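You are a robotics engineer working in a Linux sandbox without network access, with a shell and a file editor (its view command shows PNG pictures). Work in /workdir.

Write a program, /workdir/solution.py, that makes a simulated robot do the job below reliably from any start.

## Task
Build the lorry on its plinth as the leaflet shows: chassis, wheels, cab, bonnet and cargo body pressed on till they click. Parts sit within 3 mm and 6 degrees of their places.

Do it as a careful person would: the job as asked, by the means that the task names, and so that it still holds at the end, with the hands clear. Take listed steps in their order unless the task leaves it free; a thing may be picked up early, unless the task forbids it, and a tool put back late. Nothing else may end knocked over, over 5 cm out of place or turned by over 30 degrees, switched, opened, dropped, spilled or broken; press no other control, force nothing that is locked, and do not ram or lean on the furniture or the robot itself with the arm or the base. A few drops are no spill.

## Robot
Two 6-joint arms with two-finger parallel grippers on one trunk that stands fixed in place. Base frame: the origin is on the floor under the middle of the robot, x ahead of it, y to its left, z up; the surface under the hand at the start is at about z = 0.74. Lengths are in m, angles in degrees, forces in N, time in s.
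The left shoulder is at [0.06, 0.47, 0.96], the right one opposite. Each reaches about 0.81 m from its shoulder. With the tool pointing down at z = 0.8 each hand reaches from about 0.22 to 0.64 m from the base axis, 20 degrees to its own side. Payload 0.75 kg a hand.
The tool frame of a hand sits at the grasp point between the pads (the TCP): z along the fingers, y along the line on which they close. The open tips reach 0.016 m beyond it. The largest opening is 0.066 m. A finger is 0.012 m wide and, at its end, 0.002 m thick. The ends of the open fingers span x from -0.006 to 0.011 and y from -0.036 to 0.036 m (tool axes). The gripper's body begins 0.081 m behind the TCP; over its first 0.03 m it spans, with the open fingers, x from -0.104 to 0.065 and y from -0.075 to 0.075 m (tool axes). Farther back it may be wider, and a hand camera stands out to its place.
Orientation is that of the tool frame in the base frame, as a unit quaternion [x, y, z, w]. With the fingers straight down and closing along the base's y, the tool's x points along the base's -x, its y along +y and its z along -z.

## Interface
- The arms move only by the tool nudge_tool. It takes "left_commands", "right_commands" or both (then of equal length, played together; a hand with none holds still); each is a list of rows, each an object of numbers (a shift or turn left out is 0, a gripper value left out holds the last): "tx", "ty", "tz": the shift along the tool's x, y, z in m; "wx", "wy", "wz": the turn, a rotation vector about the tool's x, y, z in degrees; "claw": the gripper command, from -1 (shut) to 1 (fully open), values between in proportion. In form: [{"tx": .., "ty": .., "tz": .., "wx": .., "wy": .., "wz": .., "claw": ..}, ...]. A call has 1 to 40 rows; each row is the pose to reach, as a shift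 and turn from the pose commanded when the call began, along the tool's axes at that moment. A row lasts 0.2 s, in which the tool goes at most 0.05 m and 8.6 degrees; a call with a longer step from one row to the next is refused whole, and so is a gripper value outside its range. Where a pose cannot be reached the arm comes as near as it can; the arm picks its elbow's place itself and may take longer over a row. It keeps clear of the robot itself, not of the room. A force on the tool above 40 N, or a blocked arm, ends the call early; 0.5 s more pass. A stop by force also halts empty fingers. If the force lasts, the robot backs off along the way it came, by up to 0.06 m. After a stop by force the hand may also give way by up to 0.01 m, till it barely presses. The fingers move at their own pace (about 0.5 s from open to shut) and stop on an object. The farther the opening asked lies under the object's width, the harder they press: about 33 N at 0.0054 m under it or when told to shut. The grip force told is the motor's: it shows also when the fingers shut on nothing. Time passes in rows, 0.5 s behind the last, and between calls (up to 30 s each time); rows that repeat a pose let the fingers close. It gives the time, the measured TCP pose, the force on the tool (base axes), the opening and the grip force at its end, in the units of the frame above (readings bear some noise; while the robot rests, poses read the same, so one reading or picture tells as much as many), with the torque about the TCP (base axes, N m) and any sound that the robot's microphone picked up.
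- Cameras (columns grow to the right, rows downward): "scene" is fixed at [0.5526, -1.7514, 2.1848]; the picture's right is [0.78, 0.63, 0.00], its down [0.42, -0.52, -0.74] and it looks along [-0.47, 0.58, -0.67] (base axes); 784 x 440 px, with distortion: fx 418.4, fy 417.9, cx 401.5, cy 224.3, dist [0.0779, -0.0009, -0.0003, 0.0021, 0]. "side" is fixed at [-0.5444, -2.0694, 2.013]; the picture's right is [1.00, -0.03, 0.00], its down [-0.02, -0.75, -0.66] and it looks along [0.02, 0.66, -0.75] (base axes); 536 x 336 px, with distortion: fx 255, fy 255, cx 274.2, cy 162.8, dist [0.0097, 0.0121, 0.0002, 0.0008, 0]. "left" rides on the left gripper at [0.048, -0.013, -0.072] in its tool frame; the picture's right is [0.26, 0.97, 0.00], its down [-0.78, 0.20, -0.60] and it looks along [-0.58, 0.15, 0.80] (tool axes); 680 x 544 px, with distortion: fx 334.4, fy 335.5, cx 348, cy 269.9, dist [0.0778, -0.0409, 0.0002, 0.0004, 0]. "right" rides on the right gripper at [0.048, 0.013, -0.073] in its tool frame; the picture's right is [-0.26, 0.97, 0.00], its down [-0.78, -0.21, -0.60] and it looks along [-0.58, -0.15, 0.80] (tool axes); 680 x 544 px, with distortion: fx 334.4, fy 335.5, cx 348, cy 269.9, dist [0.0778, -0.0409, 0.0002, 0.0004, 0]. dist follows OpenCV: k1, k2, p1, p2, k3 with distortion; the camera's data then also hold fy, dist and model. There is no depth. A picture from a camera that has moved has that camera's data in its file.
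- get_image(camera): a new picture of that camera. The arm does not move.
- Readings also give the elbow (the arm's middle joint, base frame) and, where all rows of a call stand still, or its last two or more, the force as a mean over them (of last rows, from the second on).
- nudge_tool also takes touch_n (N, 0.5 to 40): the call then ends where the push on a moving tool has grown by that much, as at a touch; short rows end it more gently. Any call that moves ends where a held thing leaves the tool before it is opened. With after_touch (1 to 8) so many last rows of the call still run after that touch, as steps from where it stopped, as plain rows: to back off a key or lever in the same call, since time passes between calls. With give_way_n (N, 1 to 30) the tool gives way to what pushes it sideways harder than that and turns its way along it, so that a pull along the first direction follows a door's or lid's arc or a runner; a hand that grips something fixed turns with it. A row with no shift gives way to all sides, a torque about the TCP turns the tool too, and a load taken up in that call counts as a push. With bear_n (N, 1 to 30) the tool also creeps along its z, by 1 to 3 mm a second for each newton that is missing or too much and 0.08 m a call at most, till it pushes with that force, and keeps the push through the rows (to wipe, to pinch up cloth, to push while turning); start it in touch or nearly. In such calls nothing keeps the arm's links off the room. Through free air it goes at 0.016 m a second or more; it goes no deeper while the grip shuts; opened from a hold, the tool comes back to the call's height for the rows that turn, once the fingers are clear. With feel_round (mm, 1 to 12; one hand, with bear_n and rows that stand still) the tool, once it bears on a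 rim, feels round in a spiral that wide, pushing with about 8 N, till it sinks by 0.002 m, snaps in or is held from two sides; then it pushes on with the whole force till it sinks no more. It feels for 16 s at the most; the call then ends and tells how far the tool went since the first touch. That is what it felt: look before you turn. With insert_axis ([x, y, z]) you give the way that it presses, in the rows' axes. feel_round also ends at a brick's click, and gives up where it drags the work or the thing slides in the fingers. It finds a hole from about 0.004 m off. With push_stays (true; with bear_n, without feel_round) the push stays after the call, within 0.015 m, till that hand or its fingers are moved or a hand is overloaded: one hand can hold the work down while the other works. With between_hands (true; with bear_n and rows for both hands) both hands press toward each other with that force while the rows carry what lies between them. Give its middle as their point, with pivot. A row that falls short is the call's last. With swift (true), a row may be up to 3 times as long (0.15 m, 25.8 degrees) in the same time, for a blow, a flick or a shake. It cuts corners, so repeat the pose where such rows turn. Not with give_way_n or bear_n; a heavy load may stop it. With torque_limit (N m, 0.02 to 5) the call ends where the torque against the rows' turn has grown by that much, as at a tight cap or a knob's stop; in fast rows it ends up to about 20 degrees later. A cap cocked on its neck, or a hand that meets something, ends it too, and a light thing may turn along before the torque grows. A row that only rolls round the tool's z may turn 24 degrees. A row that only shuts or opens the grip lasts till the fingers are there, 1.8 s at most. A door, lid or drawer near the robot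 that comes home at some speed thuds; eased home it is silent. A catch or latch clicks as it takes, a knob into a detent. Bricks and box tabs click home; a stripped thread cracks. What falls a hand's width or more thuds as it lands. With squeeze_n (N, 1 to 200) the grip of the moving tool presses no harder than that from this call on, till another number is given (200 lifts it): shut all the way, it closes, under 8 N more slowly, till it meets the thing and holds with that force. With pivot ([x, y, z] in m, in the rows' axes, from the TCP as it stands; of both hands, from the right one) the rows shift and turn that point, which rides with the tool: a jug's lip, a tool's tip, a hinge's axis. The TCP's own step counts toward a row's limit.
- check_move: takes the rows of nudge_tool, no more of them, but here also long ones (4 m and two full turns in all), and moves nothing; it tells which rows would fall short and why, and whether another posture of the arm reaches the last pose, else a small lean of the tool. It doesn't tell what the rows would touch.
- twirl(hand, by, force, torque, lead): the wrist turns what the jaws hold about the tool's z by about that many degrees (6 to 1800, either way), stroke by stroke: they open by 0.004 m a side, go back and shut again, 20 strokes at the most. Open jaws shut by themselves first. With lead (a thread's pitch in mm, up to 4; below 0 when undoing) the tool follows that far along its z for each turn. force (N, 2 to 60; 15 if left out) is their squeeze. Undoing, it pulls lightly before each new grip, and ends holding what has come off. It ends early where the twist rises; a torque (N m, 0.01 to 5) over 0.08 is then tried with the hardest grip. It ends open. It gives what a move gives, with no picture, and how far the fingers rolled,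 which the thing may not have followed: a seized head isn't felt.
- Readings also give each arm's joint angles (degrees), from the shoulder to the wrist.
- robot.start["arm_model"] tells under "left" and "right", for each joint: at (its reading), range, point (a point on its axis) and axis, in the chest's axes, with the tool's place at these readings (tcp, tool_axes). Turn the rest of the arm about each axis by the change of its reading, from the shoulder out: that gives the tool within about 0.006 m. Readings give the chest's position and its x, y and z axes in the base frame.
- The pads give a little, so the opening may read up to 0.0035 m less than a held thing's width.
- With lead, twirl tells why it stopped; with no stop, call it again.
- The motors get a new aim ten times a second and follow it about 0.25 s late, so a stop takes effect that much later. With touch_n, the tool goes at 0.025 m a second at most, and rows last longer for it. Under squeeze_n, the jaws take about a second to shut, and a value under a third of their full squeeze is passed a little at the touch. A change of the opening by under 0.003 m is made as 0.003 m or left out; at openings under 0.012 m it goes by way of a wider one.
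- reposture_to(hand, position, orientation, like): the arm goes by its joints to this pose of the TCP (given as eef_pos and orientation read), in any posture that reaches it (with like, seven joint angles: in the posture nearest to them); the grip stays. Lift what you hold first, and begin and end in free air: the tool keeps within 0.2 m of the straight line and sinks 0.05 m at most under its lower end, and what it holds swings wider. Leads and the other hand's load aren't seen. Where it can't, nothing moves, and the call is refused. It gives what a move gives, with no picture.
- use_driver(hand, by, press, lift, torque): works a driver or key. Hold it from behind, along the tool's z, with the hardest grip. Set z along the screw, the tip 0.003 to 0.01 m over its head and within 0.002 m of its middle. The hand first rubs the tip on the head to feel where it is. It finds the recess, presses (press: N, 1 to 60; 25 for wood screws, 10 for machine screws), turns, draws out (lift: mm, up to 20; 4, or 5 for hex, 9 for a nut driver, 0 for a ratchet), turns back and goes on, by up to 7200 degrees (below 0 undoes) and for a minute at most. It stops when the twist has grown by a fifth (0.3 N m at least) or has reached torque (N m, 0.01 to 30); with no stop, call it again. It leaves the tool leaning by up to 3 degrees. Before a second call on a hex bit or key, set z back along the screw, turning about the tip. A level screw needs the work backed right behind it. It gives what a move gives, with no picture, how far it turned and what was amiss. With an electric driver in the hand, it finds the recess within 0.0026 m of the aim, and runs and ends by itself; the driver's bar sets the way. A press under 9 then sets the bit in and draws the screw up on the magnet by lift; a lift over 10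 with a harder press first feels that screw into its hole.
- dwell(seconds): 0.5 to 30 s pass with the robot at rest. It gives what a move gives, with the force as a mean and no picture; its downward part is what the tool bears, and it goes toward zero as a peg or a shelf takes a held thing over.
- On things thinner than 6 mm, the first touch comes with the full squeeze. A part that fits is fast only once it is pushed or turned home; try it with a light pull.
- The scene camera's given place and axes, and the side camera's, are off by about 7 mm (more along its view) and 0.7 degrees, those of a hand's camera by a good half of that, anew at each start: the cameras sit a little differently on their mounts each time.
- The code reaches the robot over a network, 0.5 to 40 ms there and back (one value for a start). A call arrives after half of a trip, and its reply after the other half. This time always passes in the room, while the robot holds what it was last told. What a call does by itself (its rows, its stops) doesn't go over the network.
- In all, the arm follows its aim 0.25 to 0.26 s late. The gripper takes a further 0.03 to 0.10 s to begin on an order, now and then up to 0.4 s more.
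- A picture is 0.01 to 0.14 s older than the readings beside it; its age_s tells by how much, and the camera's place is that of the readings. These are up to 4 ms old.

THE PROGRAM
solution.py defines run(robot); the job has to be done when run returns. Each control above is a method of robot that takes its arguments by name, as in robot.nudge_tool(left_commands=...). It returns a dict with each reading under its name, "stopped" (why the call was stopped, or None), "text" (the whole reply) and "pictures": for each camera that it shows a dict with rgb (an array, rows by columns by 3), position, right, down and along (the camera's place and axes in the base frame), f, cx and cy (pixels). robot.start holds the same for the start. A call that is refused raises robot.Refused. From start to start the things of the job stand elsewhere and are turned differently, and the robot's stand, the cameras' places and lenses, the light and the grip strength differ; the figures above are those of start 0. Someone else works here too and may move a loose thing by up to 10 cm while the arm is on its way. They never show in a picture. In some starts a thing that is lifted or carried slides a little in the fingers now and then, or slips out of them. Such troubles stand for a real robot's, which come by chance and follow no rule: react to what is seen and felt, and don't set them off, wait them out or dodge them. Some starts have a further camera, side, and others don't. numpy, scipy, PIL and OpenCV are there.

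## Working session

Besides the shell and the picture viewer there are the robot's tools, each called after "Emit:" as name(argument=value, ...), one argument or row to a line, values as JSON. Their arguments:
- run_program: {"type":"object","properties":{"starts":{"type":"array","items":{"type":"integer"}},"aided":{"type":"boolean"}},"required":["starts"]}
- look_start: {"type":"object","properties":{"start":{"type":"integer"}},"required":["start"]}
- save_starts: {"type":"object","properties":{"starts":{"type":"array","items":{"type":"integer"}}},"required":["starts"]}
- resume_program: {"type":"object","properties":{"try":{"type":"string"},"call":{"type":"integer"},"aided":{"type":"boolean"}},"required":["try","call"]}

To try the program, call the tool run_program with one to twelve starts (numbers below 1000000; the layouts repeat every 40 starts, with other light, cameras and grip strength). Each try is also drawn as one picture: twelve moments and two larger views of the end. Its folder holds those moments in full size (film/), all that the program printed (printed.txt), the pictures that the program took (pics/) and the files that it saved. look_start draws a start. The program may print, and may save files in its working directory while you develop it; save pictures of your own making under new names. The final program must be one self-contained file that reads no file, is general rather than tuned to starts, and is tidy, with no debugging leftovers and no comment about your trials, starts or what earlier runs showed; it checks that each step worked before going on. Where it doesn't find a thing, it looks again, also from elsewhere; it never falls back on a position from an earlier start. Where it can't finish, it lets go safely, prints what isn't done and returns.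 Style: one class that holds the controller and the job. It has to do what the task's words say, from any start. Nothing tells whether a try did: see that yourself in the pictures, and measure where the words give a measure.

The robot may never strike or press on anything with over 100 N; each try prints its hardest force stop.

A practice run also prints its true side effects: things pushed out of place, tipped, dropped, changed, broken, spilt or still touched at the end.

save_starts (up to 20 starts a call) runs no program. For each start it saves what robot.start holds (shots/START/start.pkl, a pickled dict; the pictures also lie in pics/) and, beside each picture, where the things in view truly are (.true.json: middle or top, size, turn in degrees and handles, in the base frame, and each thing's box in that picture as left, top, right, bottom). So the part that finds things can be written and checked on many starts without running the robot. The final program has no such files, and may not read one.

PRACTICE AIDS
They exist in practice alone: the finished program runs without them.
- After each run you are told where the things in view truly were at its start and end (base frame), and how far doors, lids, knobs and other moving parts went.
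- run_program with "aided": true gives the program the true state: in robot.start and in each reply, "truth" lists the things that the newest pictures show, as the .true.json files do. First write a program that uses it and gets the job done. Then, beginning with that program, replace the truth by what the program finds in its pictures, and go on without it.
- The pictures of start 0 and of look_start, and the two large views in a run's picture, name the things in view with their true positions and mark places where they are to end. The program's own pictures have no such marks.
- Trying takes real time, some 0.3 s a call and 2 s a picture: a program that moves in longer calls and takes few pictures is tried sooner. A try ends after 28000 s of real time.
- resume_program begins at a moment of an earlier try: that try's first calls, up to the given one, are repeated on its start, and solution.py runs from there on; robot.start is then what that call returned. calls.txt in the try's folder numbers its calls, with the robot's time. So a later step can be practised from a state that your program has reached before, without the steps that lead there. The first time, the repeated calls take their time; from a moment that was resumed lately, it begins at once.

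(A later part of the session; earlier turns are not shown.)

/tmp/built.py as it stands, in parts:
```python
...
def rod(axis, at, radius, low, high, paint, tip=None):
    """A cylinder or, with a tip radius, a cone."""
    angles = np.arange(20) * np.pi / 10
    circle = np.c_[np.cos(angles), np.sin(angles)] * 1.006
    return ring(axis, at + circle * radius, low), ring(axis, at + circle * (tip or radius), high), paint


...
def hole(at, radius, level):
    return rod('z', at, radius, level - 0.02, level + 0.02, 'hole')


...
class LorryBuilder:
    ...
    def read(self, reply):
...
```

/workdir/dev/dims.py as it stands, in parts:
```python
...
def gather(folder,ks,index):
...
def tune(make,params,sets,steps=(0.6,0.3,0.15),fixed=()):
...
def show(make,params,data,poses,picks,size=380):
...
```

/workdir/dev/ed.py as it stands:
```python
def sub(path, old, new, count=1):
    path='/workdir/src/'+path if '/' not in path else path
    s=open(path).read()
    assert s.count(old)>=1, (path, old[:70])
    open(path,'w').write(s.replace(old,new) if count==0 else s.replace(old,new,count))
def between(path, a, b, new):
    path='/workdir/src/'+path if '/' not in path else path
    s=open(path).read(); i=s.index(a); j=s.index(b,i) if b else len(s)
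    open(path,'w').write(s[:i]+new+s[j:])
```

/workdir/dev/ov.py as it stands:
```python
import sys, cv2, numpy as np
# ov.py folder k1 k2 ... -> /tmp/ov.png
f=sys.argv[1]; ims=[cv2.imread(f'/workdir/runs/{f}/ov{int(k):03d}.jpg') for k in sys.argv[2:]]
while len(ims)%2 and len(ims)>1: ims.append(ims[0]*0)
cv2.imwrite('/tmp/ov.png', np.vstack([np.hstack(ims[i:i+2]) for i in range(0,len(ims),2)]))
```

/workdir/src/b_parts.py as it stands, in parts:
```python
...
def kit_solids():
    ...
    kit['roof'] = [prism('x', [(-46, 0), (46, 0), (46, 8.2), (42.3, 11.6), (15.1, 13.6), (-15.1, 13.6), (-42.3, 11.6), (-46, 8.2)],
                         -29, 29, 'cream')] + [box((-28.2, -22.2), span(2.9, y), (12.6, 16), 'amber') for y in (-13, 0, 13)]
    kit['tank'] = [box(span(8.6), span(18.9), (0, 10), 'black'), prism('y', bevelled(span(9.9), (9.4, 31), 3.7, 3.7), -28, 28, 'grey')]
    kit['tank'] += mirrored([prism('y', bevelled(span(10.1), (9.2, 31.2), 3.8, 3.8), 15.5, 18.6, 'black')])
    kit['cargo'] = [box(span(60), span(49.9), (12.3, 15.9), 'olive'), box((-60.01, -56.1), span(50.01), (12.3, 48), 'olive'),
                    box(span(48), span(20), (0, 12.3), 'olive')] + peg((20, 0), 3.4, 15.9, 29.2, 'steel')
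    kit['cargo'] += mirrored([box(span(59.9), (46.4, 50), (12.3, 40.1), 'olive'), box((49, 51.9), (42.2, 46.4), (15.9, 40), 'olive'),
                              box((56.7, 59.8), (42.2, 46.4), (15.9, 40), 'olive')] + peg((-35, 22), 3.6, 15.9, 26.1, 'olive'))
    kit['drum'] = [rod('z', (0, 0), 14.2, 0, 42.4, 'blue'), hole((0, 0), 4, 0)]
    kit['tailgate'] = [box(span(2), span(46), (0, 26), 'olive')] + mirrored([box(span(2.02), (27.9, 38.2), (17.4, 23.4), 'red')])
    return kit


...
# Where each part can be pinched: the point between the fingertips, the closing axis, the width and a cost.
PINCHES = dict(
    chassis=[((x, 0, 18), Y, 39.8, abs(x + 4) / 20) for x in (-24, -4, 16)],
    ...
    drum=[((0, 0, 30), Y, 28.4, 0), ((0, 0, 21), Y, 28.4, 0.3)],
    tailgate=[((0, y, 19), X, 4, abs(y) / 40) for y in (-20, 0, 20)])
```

```bash
cd /workdir; python3 dev/ov.py 024_start24 86 107 111 112; cp /tmp/ov.png /tmp/ov1.png; python3 dev/ov.py 024_start6 79 81; cat dev/dims.py; cat src/c_see.py
```

```text
"""refine a part's dimensions on logged views: from dims import *; tune(kind, make, params, sets) ; sets=[(folder,[k..],part index)]"""
from snap import *
def gather(folder,ks,index):
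    out=[]
    for k in ks:
        b,arm,view,tag=load(folder,k); b.fade(arm,20)
        for x in b.bodies: b.shake(x,0.3,0.3)
        b.adjust([view],WIDE_FIT); view.camera=b.camera(view); body=b.parts[index]
        items,owners=b.scene(view)
        out.append((view,[it for it,o in zip(items,owners) if o is not body],inverse(view.camera)@b.where(body),b.where(body)))
    return out
def fitset(form,vs,T,shared,sig=(2e-3,0.05),rounds=((6,2.5),(4,1.3),(3,0.9))):
    """one pose for all views, each view may be off a little"""
    n=len(vs); e=np.zeros((n,6)); total=0
    for reach,blur in rounds:
        H=np.diag(np.r_[np.repeat(sig,3),np.tile([3e-4]*3+[1e-3]*3,n)]**-2.); g=np.r_[np.zeros(6),-(H.diagonal()[6:]*e.ravel())]; total=count=0
        for i,(view,items,_,_) in enumerate(vs):
            C=inverse(view.camera)@T@step(e[i]); ed=outline(view,items+[(form,C)],[len(items)],2.0)
            if not len(ed.uv): continue
            off,mer=edge_candidates(view,ed,reach); aim,tr=assign(off,mer,np.zeros(len(off)),blur); M=edge_rates(view,ed)@adjoint(C)
            A=np.zeros((len(M),len(H))); A[:,:6]=M; A[:,6+6*i:12+6*i]=M; w=tr/blur**2/(1+len(M)/80)
            H+=A.T*w@A; g+=A.T*w@aim; total+=(tr*np.exp(-aim**2/(2*.6**2))).sum(); count+=len(M)
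        d=np.linalg.solve(H,g); T=T@step(d[:6]); e+=d[6:].reshape(n,6)
    return total,count,T
def tune(make,params,sets,steps=(0.6,0.3,0.15),fixed=()):
    data=[gather(*s) for s in sets]; poses=[d[-1][3] for d in data]
    def value(p):
        form=shape(make(**p)); r=[fitset(form,d,T,True) for d,T in zip(data,poses)]
        t,c=sum(x[0] for x in r),sum(x[1] for x in r); return t-0.2*c,t/c,[x[2] for x in r]
    for _ in range(2): best=value(params); poses=best[2]
    print('start',best[:2])
    for st in steps:
        for k in params:
            if k in fixed: continue
            for sg in (1,-1):
                better=False
                for _ in range(4):
                    p=dict(params); p[k]=round(p[k]+sg*st,2)
                    try: v=value(p)
                    except Exception: break
                    if v[0]<=best[0]+0.3: break
                    params,best,better=p,v,True
                if better: break
            poses=best[2]; best=value(params)
        print(st,np.round(best[:2],3),params,flush=True)
    return params,data,poses
def show(make,params,data,poses,picks,size=380):
    form=shape(make(**params)); ims=[]
    for s,i in picks:
        view,items,_,_=data[s][i]; T=fitset(form,[data[s][i]],poses[s],True,sig=(4e-4,.003))[2]; C=inverse(view.camera)@T
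        uv=pixels(view,apply(C,np.vstack(form.corners))); c=(uv.min(0)+uv.max(0))/2; h=np.ptp(uv,axis=0).max()*.55+4
        k=size/(2*h); M=np.array([[k,0,-k*(c[0]-h)],[0,k,-k*(c[1]-h)]]); im=(255*np.clip(cv2.warpAffine(view.rgb,M,(size,size),flags=cv2.INTER_CUBIC)/255,0,1)**0.7).astype(np.uint8)
        for u,v in outline(view,items+[(form,C)],[len(items)],max(1,6/k)).uv@M[:,:2].T+M[:,2]: cv2.circle(im,(int(round(u)),int(round(v))),1,(255,0,255),-1)
        ims.append(im)
    sheet(ims,4,'/tmp/ov.png')


# ---------------------------------------------------------------- pictures

def tones(rgb):
    """Log brightness and two log colour ratios."""
    return np.log(np.asarray(rgb, np.float32) + 8) @ np.float32([[1 / 3, 1, -0.5], [1 / 3, -1, -0.5], [1 / 3, 0, 1]])


def develop(picture):
    """A picture freed of lens distortion, with its gradients and tones."""
    K = np.array([[picture['f'], 0, picture['cx']], [0, picture['fy'], picture['cy']], [0, 0, 1.0]])
    size = picture['rgb'].shape[1::-1]
    maps = cv2.initUndistortRectifyMap(K, np.array(picture['dist'], float), None, K, size, cv2.CV_32FC1)
    rgb = cv2.remap(picture['rgb'].astype(np.float32), *maps, cv2.INTER_CUBIC, borderMode=cv2.BORDER_REPLICATE)
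    rgb = cv2.GaussianBlur(np.maximum(rgb, 0), (0, 0), 0.6)
    opponent = rgb @ np.float32([[1 / 3, 1.2, -0.5], [1 / 3, -1.2, -0.5], [1 / 3, 0, 1]])
    inside = (maps[0] > 3) & (maps[0] < size[0] - 4) & (maps[1] > 3) & (maps[1] < size[1] - 4)
    return Record(rgb=rgb, tones=tones(rgb), focal=K.diagonal()[:2], centre=K[:2, 2], size=size, usable=inside,
                  dx=cv2.Sobel(opponent, -1, 1, 0, scale=1 / 8), dy=cv2.Sobel(opponent, -1, 0, 1, scale=1 / 8),
                  cast=np.zeros(3, np.float32))


def pixels(view, points):
    """Where points given in the camera's axes show."""
    return points[..., :2] / np.maximum(points[..., 2:], 1e-4) * view.focal + view.centre


def sight(view, uv):
    return unit(np.concatenate([(uv - view.centre) / view.focal, np.ones(uv.shape[:-1] + (1,))], -1))


def pixel_grid(low, high, pitch):
    return np.stack(np.meshgrid(*[np.arange(a, b, pitch, float) for a, b in zip(low, high)]), -1).reshape(-1, 2)


def usable(view, uv):
    u, v = np.clip(np.rint(uv[..., 0]), 0, view.size[0] - 1), np.clip(np.rint(uv[..., 1]), 0, view.size[1] - 1)
    return view.usable[v.astype(int), u.astype(int)]


def sample(image, uv):
    grid = uv.reshape(len(uv), -1, 2).astype(np.float32)
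    return cv2.remap(image, grid, None, cv2.INTER_LINEAR, borderMode=cv2.BORDER_REPLICATE).reshape(uv.shape[:-1] + (-1,))


def outline(view, items, chosen, pitch=4.0):
    """Points on the visible edges of the chosen items, all posed in the camera's axes, and the paints beside them."""
    found = []
    for index in chosen:
        form, T = items[index]
        eye = form.points + T[:3, 3] @ T[:3, :3]
        facing = (form.faces @ eye[..., None])[..., 0] < 0
        sharp = (form.faces[:, 0] * form.faces[:, 1]).sum(1) < 0.88
        k = np.flatnonzero((facing[:, 0] != facing[:, 1]) | facing[:, 0] & sharp)
        points = apply(T, form.points[k])
        uv = pixels(view, points)
        along = pixels(view, points + form.tangents[k] @ T[:3, :3].T * form.lengths[k, None]) - uv
        keep = (points[:, 2] > 0.02) & usable(view, uv) & (form.lottery[k] * pitch < np.linalg.norm(along, axis=1))
        found.append((np.full(keep.sum(), index), k[keep], points[keep], uv[keep], unit(along[keep, ::-1] * [1, -1])))
    item, k, points, uv, normal = map(np.concatenate, zip(*found))
    hit = cast(items, np.zeros(3), sight(view, np.concatenate([uv, uv - 1.4 * normal, uv + 1.4 * normal])))
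    t, paint, facet = hit.t.reshape(3, -1), hit.paint.reshape(3, -1)[1:], hit.normal.reshape(3, -1, 3)[1:]
    distance = np.linalg.norm(points, axis=1)
    differs = (paint[0] != paint[1]) | ((facet[0] * facet[1]).sum(1) < 0.85) | (np.abs(t[1] - t[2]) > 0.008)
    own = hit.item.reshape(3, -1)[1:] == item
    keep = (t[0] > distance - 0.0004) & differs & own.any(0) & ~((t[1:] < distance - 0.004) & (~own | (t[1:] < distance - 0.03))).any(0)
    return Record(item=item[keep], index=k[keep], points=points[keep], uv=uv[keep], normal=normal[keep],
                  paint=paint.T[keep], own=own.T[keep])


def likeness(view, seen, paint):
    """How well tones seen fit a paint, from 0 to 1; paint -1 stands for anything."""
    error = (seen - view.cast - TONES[paint]) / SPREADS[paint]
    return np.where(paint < 0, 0.5, (1 + (error * error).sum(-1) / 6) ** -3)


def edge_candidates(view, edges, reach):
    """For each edge point the best few picture edges along its normal: their offsets and merits."""
    offsets = np.arange(-reach - 1, reach + 1.1)
    normal, tangent = edges.normal[:, None], edges.normal[:, None, ::-1] * [1, -1]
    line = edges.uv[:, None] + offsets[:, None] * normal
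    dx, dy = (sum(sample(g, line + s * tangent) for s in (-1.3, 0, 1.3)) / 3 for g in (view.dx, view.dy))
    across = np.linalg.norm(dx * normal[..., :1] + dy * normal[..., 1:], axis=2)
    along = np.linalg.norm(dx * tangent[..., :1] + dy * tangent[..., 1:], axis=2)
    before, here, after = across[:, :-2], across[:, 1:-1], across[:, 2:]
    where = offsets[1:-1] + 0.5 * (before - after) / np.minimum(before - 2 * here + after, -1e-6)
    line = line[:, 1:-1]
    merit = (here > before) * (here >= after) * usable(view, line) * here ** 2 / (here ** 2 + 5 + 12 * along[:, 1:-1] ** 2)
    for side in (0, 1):
        seen = sample(view.tones, line + (4 * side - 2) * normal)
        merit = merit * (0.15 + 0.85 * likeness(view, seen, edges.paint[:, side, None]))
    best = np.argsort(-merit, axis=1)[:, :2 + reach // 4]
    return np.clip(np.take_along_axis(where, best, 1), -99, 99), np.take_along_axis(merit, best, 1)


def edge_rates(view, edges):
    """How far each edge point moves along its normal, in pixels, for a small motion in the camera's axes."""
    n, p = edges.normal * view.focal, edges.points
    pull = np.c_[n, -(n * p[:, :2]).sum(1) / p[:, 2]] / p[:, 2:]
    return np.c_[pull, np.cross(p, pull)]


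def assign(offsets, merits, expected, blur):
    """Soft choice among the candidates: the offset to aim at and the trust in it."""
    weights = merits * np.exp(-0.5 * ((offsets - expected[:, None]) / np.reshape(blur, (-1, 1))) ** 2)
    total = weights.sum(1)
    return (weights * offsets).sum(1) / (total + 1e-12), total / (total + 0.08)


def plausibility(view, paint, strictness=1.0):
    """The log likelihood of a paint at every other pixel."""
    error = (view.tones[::2, ::2].reshape(-1, 3) - view.cast - TONES[paint]) / SPREADS[paint] * np.float32([1, strictness, strictness])
    return -3 * np.log1p((error * error).sum(-1) / 6)


def evidence(view, form):
    """For a shape's paints, maps of how much better they explain the picture than the known backdrop does."""
    maps = np.zeros((len(PAINTS),) + view.usable[::2, ::2].shape, np.float32)
    for paint in set(form.paints):
        maps[paint] = (np.clip(plausibility(view, paint) - view.backdrop, -3, 2) * view.open).reshape(maps.shape[1:])
    return maps * view.usable[::2, ::2]


def support(view, maps, camera, form, middles, turns, count=None):
    """The evidence, in pixels, that a shape has its middle at each of many points with the given turns."""
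    eyes = np.einsum('hi,hij->hj', camera[:3, 3] - middles, turns)
    aspect = (eyes @ DIRECTIONS.T).argmax(1)
    points = form.aspects.points[aspect, :count] @ np.float32(np.swapaxes(turns, 1, 2) @ camera[:3, :3])
    points += np.float32(apply(inverse(camera), middles))[:, None]
    u, v = (np.clip(points[..., k] / np.maximum(points[..., 2], 0.01) * np.float32(view.focal[k] / 2) + np.float32(view.centre[k] / 2 + 0.5),
                    0, maps.shape[2 - k] - 1).astype(int) for k in (0, 1))
    return maps[form.aspects.paints[aspect, :count], v, u].mean(1) * form.aspects.areas[aspect] * view.focal.prod() / (eyes ** 2).sum(1)


def coverage(view, maps, form, T):
    """The evidence, in pixels, for a shape posed in the camera's axes."""
    uv = pixels(view, apply(T, np.vstack(form.corners))) / 2
    low, high = (np.clip(corner, 0, maps.shape[:0:-1]).astype(int) for corner in (uv.min(0), uv.max(0) + 1))
    pitch = 1 + int(max(high - low) / 100)
    grid = pixel_grid(low, high, pitch).astype(int)
    paint = cast([(form, T)], np.zeros(3), sight(view, 2 * grid)).paint
    return 4 * pitch ** 2 * maps[paint, grid[:, 1], grid[:, 0]][paint >= 0].sum()


def distinct(kind, size, middles, turns, count):
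    """The indices of the first few poses that differ clearly from those before them."""
    axes = turns[:, :, 2] if kind in ROUND else turns.reshape(-1, 9) / np.sqrt(2)
    kept, left = [], np.arange(len(middles))
    while len(left) and len(kept) < count:
        kept.append(left[0])
        apart = np.linalg.norm(axes[left] - axes[left[0]], axis=1)
        if kind in REVERSIBLE:
            apart = np.minimum(apart, np.linalg.norm(axes[left] - axes[left[0]] * np.tile([-1, -1, 1], 3), axis=1))
        left = left[(apart > 0.6) | (np.linalg.norm(middles[left] - middles[left[0]], axis=1) > 0.015 + 0.15 * size)]
    return kept
```

View /tmp/ov1.png

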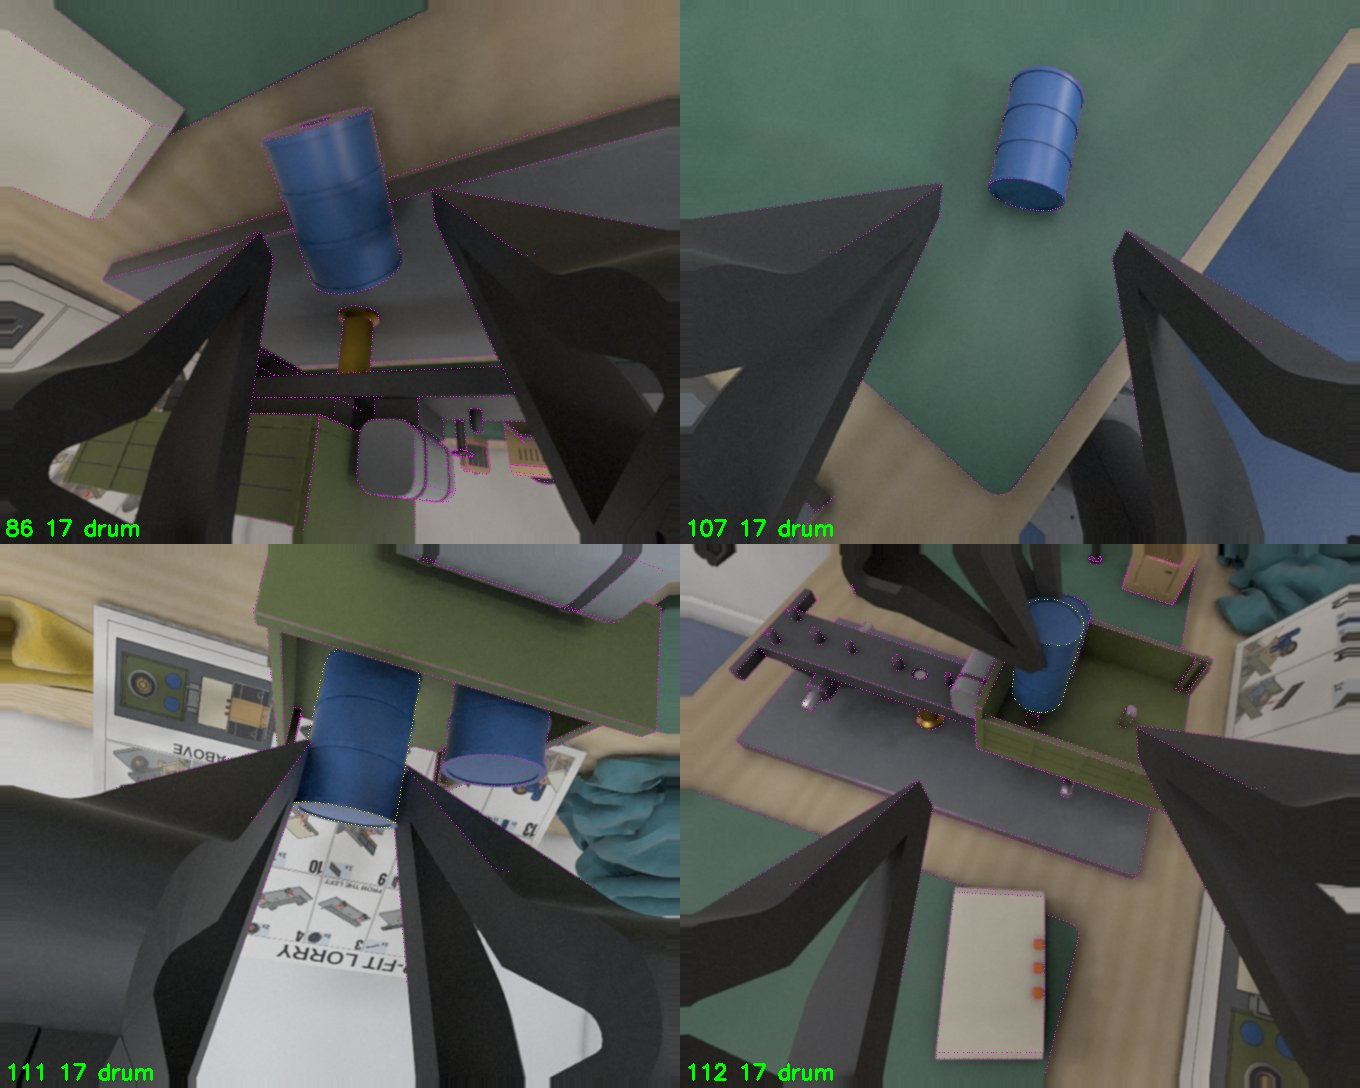

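```bash
cd /workdir/dev; cat > /tmp/d1.py <<'E'
from dims import *
def make(r=13.8,rr=14.3,h=42.3,e=1.4,a=14.1,b=28.2,w=0.6,hr=4.0):
    return [rod('z',(0,0),r,0.05,h-0.05,'blue'),hole((0,0),hr,0),rod('z',(0,0),rr,0,e,'blue'),rod('z',(0,0),rr,h-e,h,'blue'),rod('z',(0,0),rr,a-w,a+w,'blue'),rod('z',(0,0),rr,b-w,b+w,'blue')]
p=dict(r=13.8,rr=14.3,h=42.3,e=1.4,a=14.1,b=28.2,w=0.6,hr=4.0)
sets=[('024_start24',[107,108,109],17),('024_start24',[84,85,86],17),('024_start6',[79,80,81],17),('024_start24',[99,100,101],17)]
data=[gather(*s) for s in sets]; poses=[d[-1][3] for d in data]
show(make,p,data,poses,[(0,0),(0,2),(1,0),(1,2),(2,0),(2,1),(2,2),(3,0),(3,1),(3,2)],340)
E
OMP_NUM_THREADS=1 PYTHONPATH=. python3 /tmp/d1.py
```

```text
Traceback (most recent call last):
  File "/tmp/d1.py", line 1, in <module>
    from dims import *
  File "/workdir/dev/dims.py", line 2, in <module>
    from snap import *
  File "/workdir/dev/snap.py", line 2, in <module>
    from replay import *
  File "/workdir/dev/replay.py", line 4, in <module>
    import build; build.load(globals())
                  ~~~~~~~~~~^^^^^^^^^^^
  File "/workdir/dev/build.py", line 6, in load
    for k in (0,): exec(compile(source(),'/tmp/built.py','exec'),g); open('/tmp/built.py','w').write(source())
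                   ~~~~^^^^^^^^^^^^^^^^^^^^^^^^^^^^^^^^^^^^^^^^^^^^
  File "/tmp/built.py", line 5, in <module>
    import cv2
ModuleNotFoundError: No module named 'cv2'
```

View /tmp/ov.png

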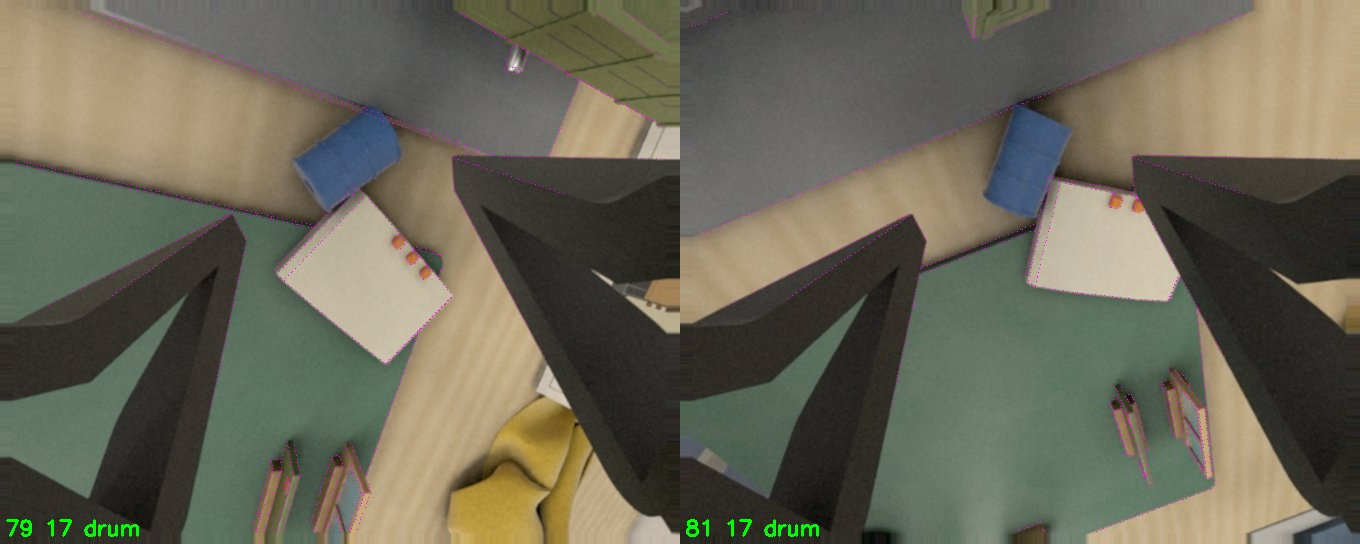

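```bash
cd /workdir/dev; cat > /workdir/dev/py <<'E'
#!/bin/sh
cd /workdir/dev; OMP_NUM_THREADS=1 PYTHONPATH=/workdir/dev:$PYTHONPATH python3 "$@"
E
chmod +x py; ./py /tmp/d1.py
```

```text
(no output)
```

View /tmp/ov.png

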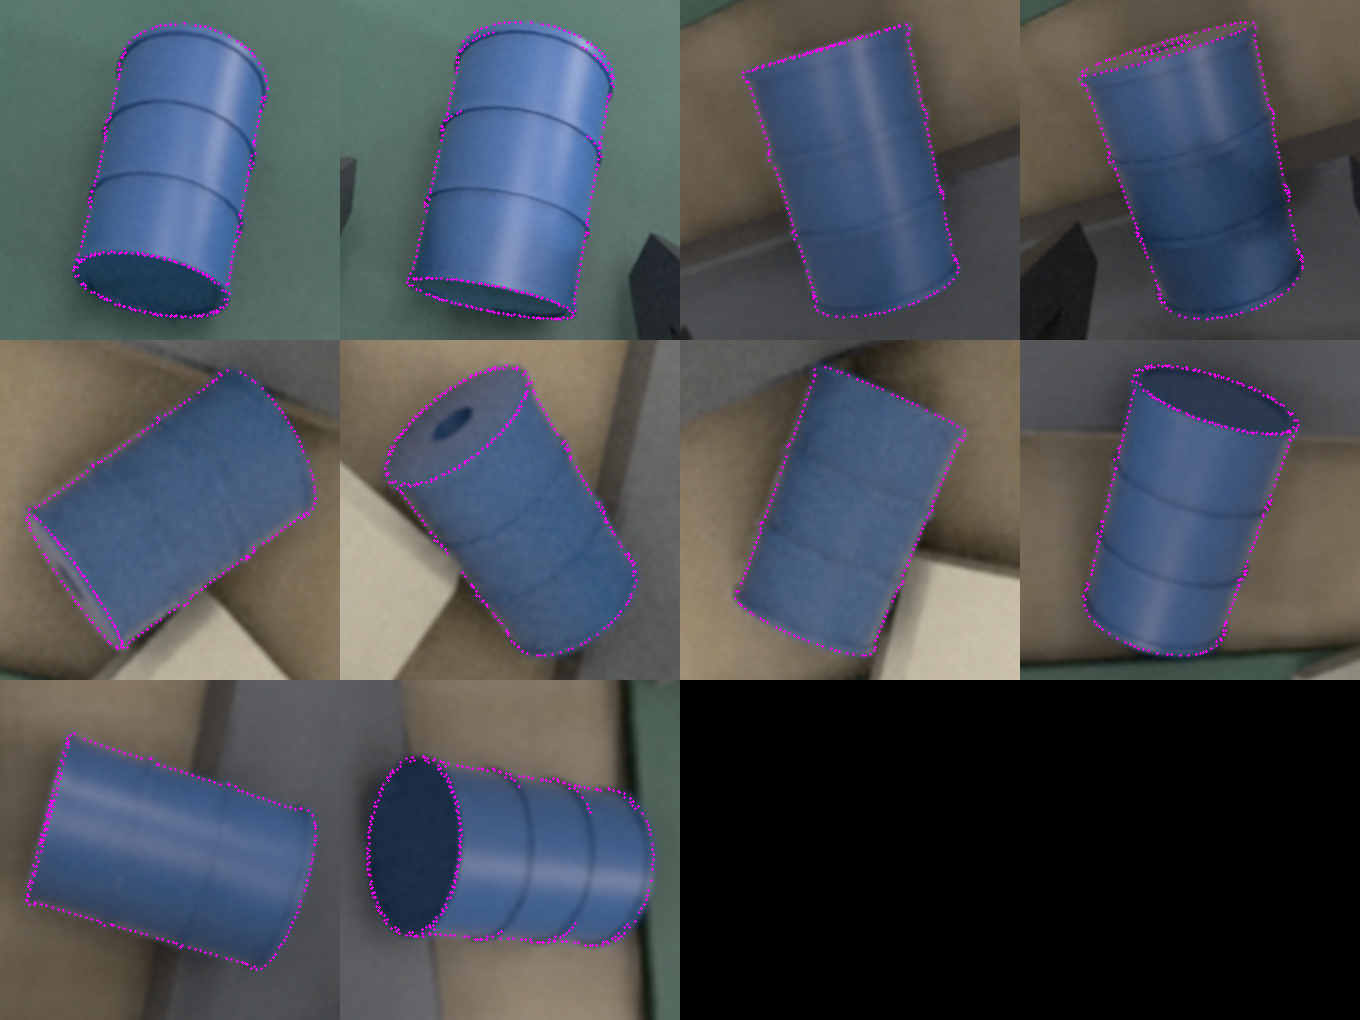

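```bash
cd /workdir/dev; cat > /tmp/d2.py <<'E'
from dims import *
import replay
def make(r=13.8,rr=14.3,h=42.3,e=1.4,rt=14.0,et=1.0):
    return [rod('z',(0,0),r,0.05,h-0.05,'blue'),rod('z',(0,0),rr,0,e,'blue')]
def plain(r=13.9,h=42.3): return [rod('z',(0,0),r,0,h,'blue')]
sets=[('024_start24',[107,108,109],17),('024_start24',[84,85,86],17),('024_start24',[99,100,101],17),('024_start24',[110,111,112],17)]
p,data,poses=tune(plain,dict(r=14.2,h=42.4),sets,steps=(0.3,0.15))
p,data,poses=tune(make,dict(r=13.8,rr=14.3,h=42.3,e=1.4),sets,steps=(0.3,0.15))
E
(./py /tmp/d2.py > /tmp/d2.out 2>&1 &) ; cat ../src/a_geo.py | sed -n 1,175p; cat replay.py
```

```text
import re
from contextlib import suppress
from types import SimpleNamespace as Record

import cv2
import numpy as np
from scipy.linalg import block_diag
from scipy.spatial import ConvexHull, cKDTree
from scipy.spatial.transform import Rotation

X, Y, Z = np.eye(3)
QUARTER_TURNS = Rotation.create_group('O').as_matrix()
DIRECTIONS = np.array([[np.sqrt(1 - h * h) * np.cos(2.4 * k), np.sqrt(1 - h * h) * np.sin(2.4 * k), h]
                       for k, h in enumerate(np.linspace(-0.99, 0.99, 100))])


# ---------------------------------------------------------------- poses (4 x 4, metres)

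def unit(v):
    return v / np.maximum(np.linalg.norm(v, axis=-1, keepdims=True), 1e-12)


def turn(axis, degrees):
    return cv2.Rodrigues(unit(np.asarray(axis, float)) * np.radians(degrees))[0]


def pose(position=(0, 0, 0), rotation=np.eye(3)):
    T = np.tile(np.eye(4), np.broadcast_shapes(np.shape(position)[:-1], np.shape(rotation)[:-2]) + (1, 1))
    T[..., :3, :3], T[..., :3, 3] = rotation, position
    return T


def inverse(T):
    return pose(-T[:3, :3].T @ T[:3, 3], T[:3, :3].T)


def apply(T, points):
    return np.asarray(points) @ T[:3, :3].T + T[:3, 3]


def step(v):
    """The pose of a shift and a rotation vector."""
    return pose(v[:3], cv2.Rodrigues(np.array(v[3:6], float))[0])


def gap(A, B):
    """The shift and rotation vector that lead from A to B, in A's axes."""
    T = inverse(A) @ B
    return np.r_[T[:3, 3], Rotation.from_matrix(T[:3, :3]).as_rotvec()]


def adjoint(T):
    """Carries a small motion given in T's own axes into the axes that T is given in."""
    R, p = T[:3, :3], T[:3, 3]
    return np.block([[R, np.cross(p, R.T).T], [np.zeros((3, 3)), R]])


# ---------------------------------------------------------------- shapes: unions of convex solids (millimetres)

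def ring(axis, outline, level):
    return np.insert(np.asarray(outline, float), 'xyz'.index(axis), level, axis=1)


def prism(axis, outline, low, high, paint):
    return ring(axis, outline, low), ring(axis, outline, high), paint


def box(x, y, z, paint):
    return prism('z', [(x[0], y[0]), (x[1], y[0]), (x[1], y[1]), (x[0], y[1])], z[0], z[1], paint)


def rod(axis, at, radius, low, high, paint, tip=None):
    """A cylinder or, with a tip radius, a cone."""
    angles = np.arange(20) * np.pi / 10
    circle = np.c_[np.cos(angles), np.sin(angles)] * 1.006
    return ring(axis, at + circle * radius, low), ring(axis, at + circle * (tip or radius), high), paint


def mirrored(solids, axis='y'):
    flip = 1 - 2 * np.eye(3)['xyz'.index(axis)]
    return solids + [(a * flip, b * flip, paint) for a, b, paint in solids]


def shape(solids, spacing=0.001):
    """Face planes for ray casting and points along all edges."""
    planes, corners, rows = [], [], []
    for index, (a, b, _) in enumerate(solids):
        a, b, n = a / 1000, b / 1000, len(a)
        a2, b2 = np.roll(a, -1, 0), np.roll(b, -1, 0)
        normals = unit(np.vstack([np.cross(b2 - a, b - a2), np.cross(a, a2).sum(0), np.cross(b, b2).sum(0)]))
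        corners.append(np.vstack([a, b]))
        middles = np.vstack([(a + a2 + b + b2) / 4, a.mean(0), b.mean(0)])
        normals *= np.sign(((middles - corners[-1].mean(0)) * normals).sum(1))[:, None]
        planes.append(np.c_[normals, (normals * middles).sum(1)][np.arange(22) % (n + 2)])
        for i in range(n):
            for p, q, other in ((a[i], a2[i], n), (b[i], b2[i], n + 1), (a[i], b[i], (i - 1) % n)):
                length = np.linalg.norm(q - p)
                count = max(1, round(length / spacing))
                along = (np.arange(count)[:, None] + 0.5) / count
                facts = np.r_[unit(q - p), normals[i], normals[other], index, length / count]
                rows.append(np.c_[p + along * (q - p), np.tile(facts, (count, 1))])
    rows, every = np.vstack(rows), np.vstack(corners)
    return Record(planes=np.array(planes), corners=corners, paints=np.array([PAINTS.index(s[2]) for s in solids]),
                  lows=np.array([c.min(0) for c in corners]), highs=np.array([c.max(0) for c in corners]),
                  low=every.min(0), high=every.max(0), size=np.linalg.norm(np.ptp(every, axis=0)),
                  points=rows[:, :3], tangents=rows[:, 3:6],
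                  faces=rows[:, 6:12].reshape(-1, 2, 3), solid=rows[:, 12].astype(int), lengths=rows[:, 13],
                  lottery=np.arange(len(rows)) * 0.6180339887 % 1)


def centre(form):
    return (form.low + form.high) / 2


def cast(items, origin, rays):
    """First hit of each ray among (shape, pose) items: distance, item, paint and normal."""
    n = len(rays)
    hit = Record(t=np.full(n, 9.0), item=np.full(n, -1), paint=np.full(n, -1), normal=np.zeros((n, 3)))
    for index, (form, T) in enumerate(items):
        o, d = (origin - T[:3, 3]) @ T[:3, :3], rays @ T[:3, :3]
        slope = 1 / np.where(np.abs(d) < 1e-9, 1e-9, d)
        t0, t1 = (form.low - o) * slope, (form.high - o) * slope
        enter = np.minimum(t0, t1).max(1)
        some = np.flatnonzero((np.maximum(t0, t1).min(1) > np.maximum(enter, 0)) & (enter < hit.t))
        if not len(some):
            continue
        enter, leave = 0, 9
        for k in range(3):
            t0, t1 = (np.outer(slope[some, k], side[:, k] - o[k]) for side in (form.lows, form.highs))
            enter, leave = np.maximum(enter, np.minimum(t0, t1)), np.minimum(leave, np.maximum(t0, t1))
        ray, solid = np.nonzero(leave > enter)
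        ray, pairs = some[ray], np.arange(len(ray))
        rate = (form.planes[solid, :, :3] @ d[ray, :, None])[..., 0]
        reach = (form.planes[..., 3] - form.planes[..., :3] @ o)[solid] / np.where(rate == 0, 1e-12, rate)
        entries = np.where(rate < 0, reach, -9)
        face = entries.argmax(1)
        t = entries[pairs, face]
        good = np.flatnonzero((t > 0) & (t < np.where(rate < 0, 9, reach).min(1)) & (t < hit.t[ray]))
        good = good[np.argsort(-t[good])]
        ray, solid = ray[good], solid[good]
        hit.t[ray], hit.item[ray], hit.paint[ray] = t[good], index, form.paints[solid]
        hit.normal[ray] = form.planes[solid, face[good], :3] @ T[:3, :3].T
    return hit


def aspects(form, count=150):
    """For each of the DIRECTIONS: points that show on a shape from there, their paints and the area that shows."""
    spread = np.outer(np.arange(1, 1200), [0.7548776662, 0.5698402910]) % 1
    corners, seen = np.vstack(form.corners), []
    for direction in DIRECTIONS:
        across = np.linalg.svd((corners - centre(form)) @ (np.eye(3) - np.outer(direction, direction)), full_matrices=False)[2][:2]
        flat, eye = (corners - centre(form)) @ across.T, centre(form) + 2 * direction
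        rays = unit((flat.min(0) + spread * np.ptp(flat, axis=0)) @ across - 2 * direction)
        hit = cast([(form, np.eye(4))], eye, rays)
        some = np.resize(np.flatnonzero(hit.item == 0), count)
        seen.append((eye + rays[some] * hit.t[some, None], hit.paint[some], (hit.item == 0).mean() * np.ptp(flat, axis=0).prod()))
    points, paints, areas = map(np.array, zip(*seen))
    return Record(points=np.float32(points - centre(form)), paints=paints, areas=areas)


def rests(form, is_round):
    """The turns in which a shape lies on one of its large sides, each with the height of its middle."""
    hull, sides = ConvexHull(np.vstack(form.corners)), [[-Z, 0.0]]
    a, b, c = hull.points[hull.simplices.T]
    areas = np.linalg.norm(np.cross(b - a, c - a), axis=1)
    for k in np.argsort(-areas):
        normal = hull.equations[k, :3]
        same = [side for side in sides if (abs(side[0][2] - normal[2]) < 0.3 if is_round else side[0] @ normal > 0.93)]
        if same:
            same[0][1] += areas[k]
        else:
            sides.append([normal, areas[k]])
    turns = [Rotation.align_vectors([-Z], [normal])[0].as_matrix() for normal, area in sides
             if area > 0.2 * max(side[1] for side in sides) or normal[2] == -1]
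    return [(R, -((hull.points - centre(form)) @ R[2]).min()) for R in turns]
"""offline: rebuild the survey state from a run's raw.pkl"""
import pickle,glob,os,sys,time
sys.path.insert(0,'/workdir/dev')
import build; build.load(globals())
from truth import truth
np.set_printoptions(precision=2,suppress=True,linewidth=200)
RUNS={int(d.split('start')[1]):d for d in sorted(glob.glob('/workdir/runs/009_start*')+glob.glob('/workdir/runs/01[0-3]_start*')) if os.path.exists(d+'/raw.pkl')}
def replay(start,folder=None):
    raw=pickle.load(open((folder or RUNS[start])+'/raw.pkl','rb'))
    class R:
        start=raw[0][2]
        def get_image(s,camera):
            c,p,r=raw.pop(0); assert c==camera; b.read(r); return {'pictures':{c:p}}
    b=LorryBuilder(R()); b.face=lambda *a,**k:None; b.park=lambda *a,**k:None
    return b,b.survey()
def overlay(b,view,scale=1,only=None,crop=None):
    items,owners=b.scene(view)
    im=cv2.resize(np.clip(view.rgb,0,255).astype(np.uint8),None,fx=scale,fy=scale,interpolation=cv2.INTER_CUBIC)
    ch=[i for i,o in enumerate(owners) if o is not None and (only is None or any(o is x for x in only))]
    if ch:
        e=outline(view,items,ch,2.0)
        for u,v in (e.uv+.5)*scale-.5: cv2.circle(im,(int(round(u)),int(round(v))),0,(255,0,255),-1)
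    return im
def sheet(ims,cols,name):
    h=max(i.shape[0] for i in ims); w=max(i.shape[1] for i in ims)
    ims=[cv2.copyMakeBorder(i,0,h-i.shape[0],0,w-i.shape[1],0) for i in ims]
    ims+= [np.zeros_like(ims[0])]*(-len(ims)%cols)
    cv2.imwrite(name,np.vstack([np.hstack(ims[k:k+cols]) for k in range(0,len(ims),cols)])[...,::-1])
def crop(b,view,body,size=300,dots=True,pad=1.25):
    P=apply(inverse(b.camera(view))@b.where(body),np.vstack(body.form.corners)); uv=pixels(view,P); c=(uv.min(0)+uv.max(0))/2; h=np.ptp(uv,axis=0).max()/2*pad+4
    k=size/(2*h); M=np.array([[k,0,-k*(c[0]-h)],[0,k,-k*(c[1]-h)]]); im=cv2.warpAffine(view.rgb,M,(size,size),flags=cv2.INTER_CUBIC)
    im=(255*np.clip(im/255,0,1)**0.7).astype(np.uint8); items,owners=b.scene(view)
    if dots:
        e=outline(view,items,[i for i,o in enumerate(owners) if o is body],max(1.0,5/k))
        for u,v in e.uv@M[:,:2].T+M[:,2]: cv2.circle(im,(int(round(u)),int(round(v))),1,(255,0,255),-1)
    return im
def state(s):
    """survey state with the parts found (cached)"""
    f=f'/workdir/dev/cache/state{s}.pkl'; os.makedirs('/workdir/dev/cache',exist_ok=True)
    if not os.path.exists(f):
        b,views=replay(s); b.parts=[b.add_body(k) for k,*_ in STEPS]
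        for p,T in zip(b.parts,pickle.load(open(f'/tmp/found{s}.pkl','rb'))): p.T,p.found=T,True
        pickle.dump(dict(T=[x.T for x in b.bodies],cal=[a.calibration for a in b.arms],reply=b.reply),open(f,'wb'))
    d=pickle.load(open(f,'rb'))
    class R: start=d['reply']
    b=LorryBuilder(R())
    for k,T in zip(['left mat','right mat','plinth']+[x[0] for x in STEPS],d['T']): x=b.add_body(k); x.T,x.found=T,True
    b.mats,b.plinth,b.parts=b.bodies[:2],b.bodies[2],b.bodies[3:]
    for a,c in zip(b.arms,d['cal']): a.calibration=np.r_[c,np.zeros(24-len(c))]
    for _,T in b.furniture: T[:2,3]=b.mats[0].T[:2,3]
    return b
```

```bash
cd /workdir; for f in runs/013_start* runs/017_start* runs/024_start*; do awk -v f=$f '/: plan /{step=$2" "$3} /heard:.*pop/{print f, step, $0}' $f/log.txt; done | cut -c1-170; cat /tmp/d2.out
```

```text
runs/013_start17 0 chassis:   #61 nudge_ l n2 [0. 0. 0.] F[ 3.2 -4.9 -1.7] w52.4 g0 heard: pop
runs/013_start24 4 wheel:   #302 nudge_ r n3 [  7.5 -11.5   6.1] F[  2.5 -12.   -5.4] w51.8 g33 head pan, tilt: [13.1, 40.5] | heard: pop
runs/013_start24 4 wheel:   #603 nudge_ l n18 [ -19.9 -273.9  227.3] F[-0.7  0.3 -1.8] w47.0 g29 head pan, tilt: [13.1, 40.5] | heard: pop
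runs/013_start27 1 wheel:   #124 nudge_ l n3 [-25.7  -7.9 -24.4] F[-4.7 13.4 -8.6] w52.0 g28 heard: pop
runs/013_start27 1 wheel:   #159 nudge_ l n5 [-26.3  -2.9 -12. ] F[ 1.3 -0.7 -0.3] w52.1 g29 heard: pop
runs/013_start28 1 wheel:   #152 nudge_ l n5 [-28.2   1.2   1.9] F[ 0.4  0.5 -0.9] w52.1 g28 heard: pop
runs/013_start28 1 wheel:   #186 nudge_ l n3 [2.6 5.2 8.9] F[ 1.8 11.9 -5.9] w52.1 g28 heard: pop, snap
runs/013_start28 1 wheel:   #217 nudge_ l n5 [28.2 -1.1 -2.9] F[ 0.4 -0.1 -1.7] w51.8 g28 heard: pop
runs/013_start36 1 wheel:   #229 nudge_ l n3 [ 17.5   8.5 -12.9] F[ 0.5  2.9 -2.9] w51.8 g33 heard: pop
runs/013_start36 1 wheel:   #276 nudge_ l n5 [27.6 -0.  -9.4] F[ 1.2  0.3 -0.3] w52.2 g33 heard: pop
runs/013_start6 1 wheel:   #194 nudge_ r n3 [-4.9 -3.8  3.8] F[ 1.4  0.9 18.4] w0.0 g26 heard: pop
runs/013_start6 1 wheel:   #230 nudge_ l n5 [  6.9 -21.2 -21.3] F[ 0.4 -0.1 -0.3] w0.0 g24 heard: pop
runs/017_start20 1 wheel:   #267 nudge_ l n3 [12.5  5.3 -5.9] F[-4.3 21.8 -5.7] w51.9 g33 heard: pop
runs/017_start20 1 wheel:   #380 nudge_ l n5 [-26.4  -3.4 -11.4] F[ 1.5 -1.1  1. ] w51.9 g33 heard: pop
runs/017_start3 1 wheel:   #498 nudge_ l n3 [-1.5 -2.1  5.5] F[-2.2 16.  -4.8] w52.0 g33 head pan, tilt: [16.7, 62.7] | heard: pop
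runs/024_start3 1 wheel:   #178 nudge_ l n3 [3.3 5.1 6.7] F[-2.8 20.1 -1.2] w52.0 g33 head pan, tilt: [16.7, 62.7] | heard: pop
runs/024_start3 1 wheel:   #216 nudge_ l n5 [-22.3  -3.4 -17.1] F[-0.4  0.7 -1.2] w52.0 g33 head pan, tilt: [16.7, 62.7] | heard: pop
runs/024_start5 4 wheel:   #435 nudge_ r n3 [-6.9  3.8 -2.7] F[  6.4 -16.1  -2.9] w52.2 g33 heard: snap, pop
runs/024_start5 4 wheel:   #521 nudge_ l n5 [-28.   -1.6   0.9] F[-1.   2.3  0.7] w51.1 g33 heard: pop
runs/024_start7 4 wheel:   #440 nudge_ r n1 [ 38.7 -19.6  12.6] F[ 3.3 -1.5  0.3] w51.9 g29 heard: pop
runs/024_start7 4 wheel:   #523 nudge_ r n5 [26.6 -4.6 -6.8] F[2.4 2.5 2.1] w51.9 g29 heard: pop
start (np.float64(194.32187205963697), np.float64(0.2953025365667665))
0.3 [325.29   0.36] {'r': 13.6, 'h': 42.7}
0.15 [359.     0.37] {'r': 13.75, 'h': 42.85}
start (np.float64(375.8341856446642), np.float64(0.36404809499985347))
0.3 [462.17   0.39] {'r': 13.8, 'rr': 14.6, 'h': 42.6, 'e': 1.4}
0.15 [463.05   0.39] {'r': 13.8, 'rr': 14.6, 'h': 42.6, 'e': 1.4}
```

```bash
cd /workdir
cat > /tmp/e1.py <<'E'
from ed import *
# ---- kit
sub('b_parts', """    kit['drum'] = [rod('z', (0, 0), 14.2, 0, 42.4, 'blue'), hole((0, 0), 4, 0)]""",
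 """    kit['drum'] = [rod('z', (0, 0), 13.8, 0.05, 42.6, 'blue'), rod('z', (0, 0), 14.6, 0, 1.4, 'blue')]""")
between('b_parts', "PINCHES = dict(", "    tailgate=[((0, y, 19), X, 4, abs(y) / 40) for y in (-20, 0, 20)])", "@@")
s=open('/workdir/src/b_parts.py').read()
k=s.index('@@') if '@@' in s else None
print(repr(s[k-200:k+200]))
E
cat dev/ed.py
```

```text
def sub(path, old, new, count=1):
    path='/workdir/src/'+path if '/' not in path else path
    s=open(path).read()
    assert s.count(old)>=1, (path, old[:70])
    open(path,'w').write(s.replace(old,new) if count==0 else s.replace(old,new,count))
def between(path, a, b, new):
    path='/workdir/src/'+path if '/' not in path else path
    s=open(path).read(); i=s.index(a); j=s.index(b,i) if b else len(s)
    open(path,'w').write(s[:i]+new+s[j:])
```

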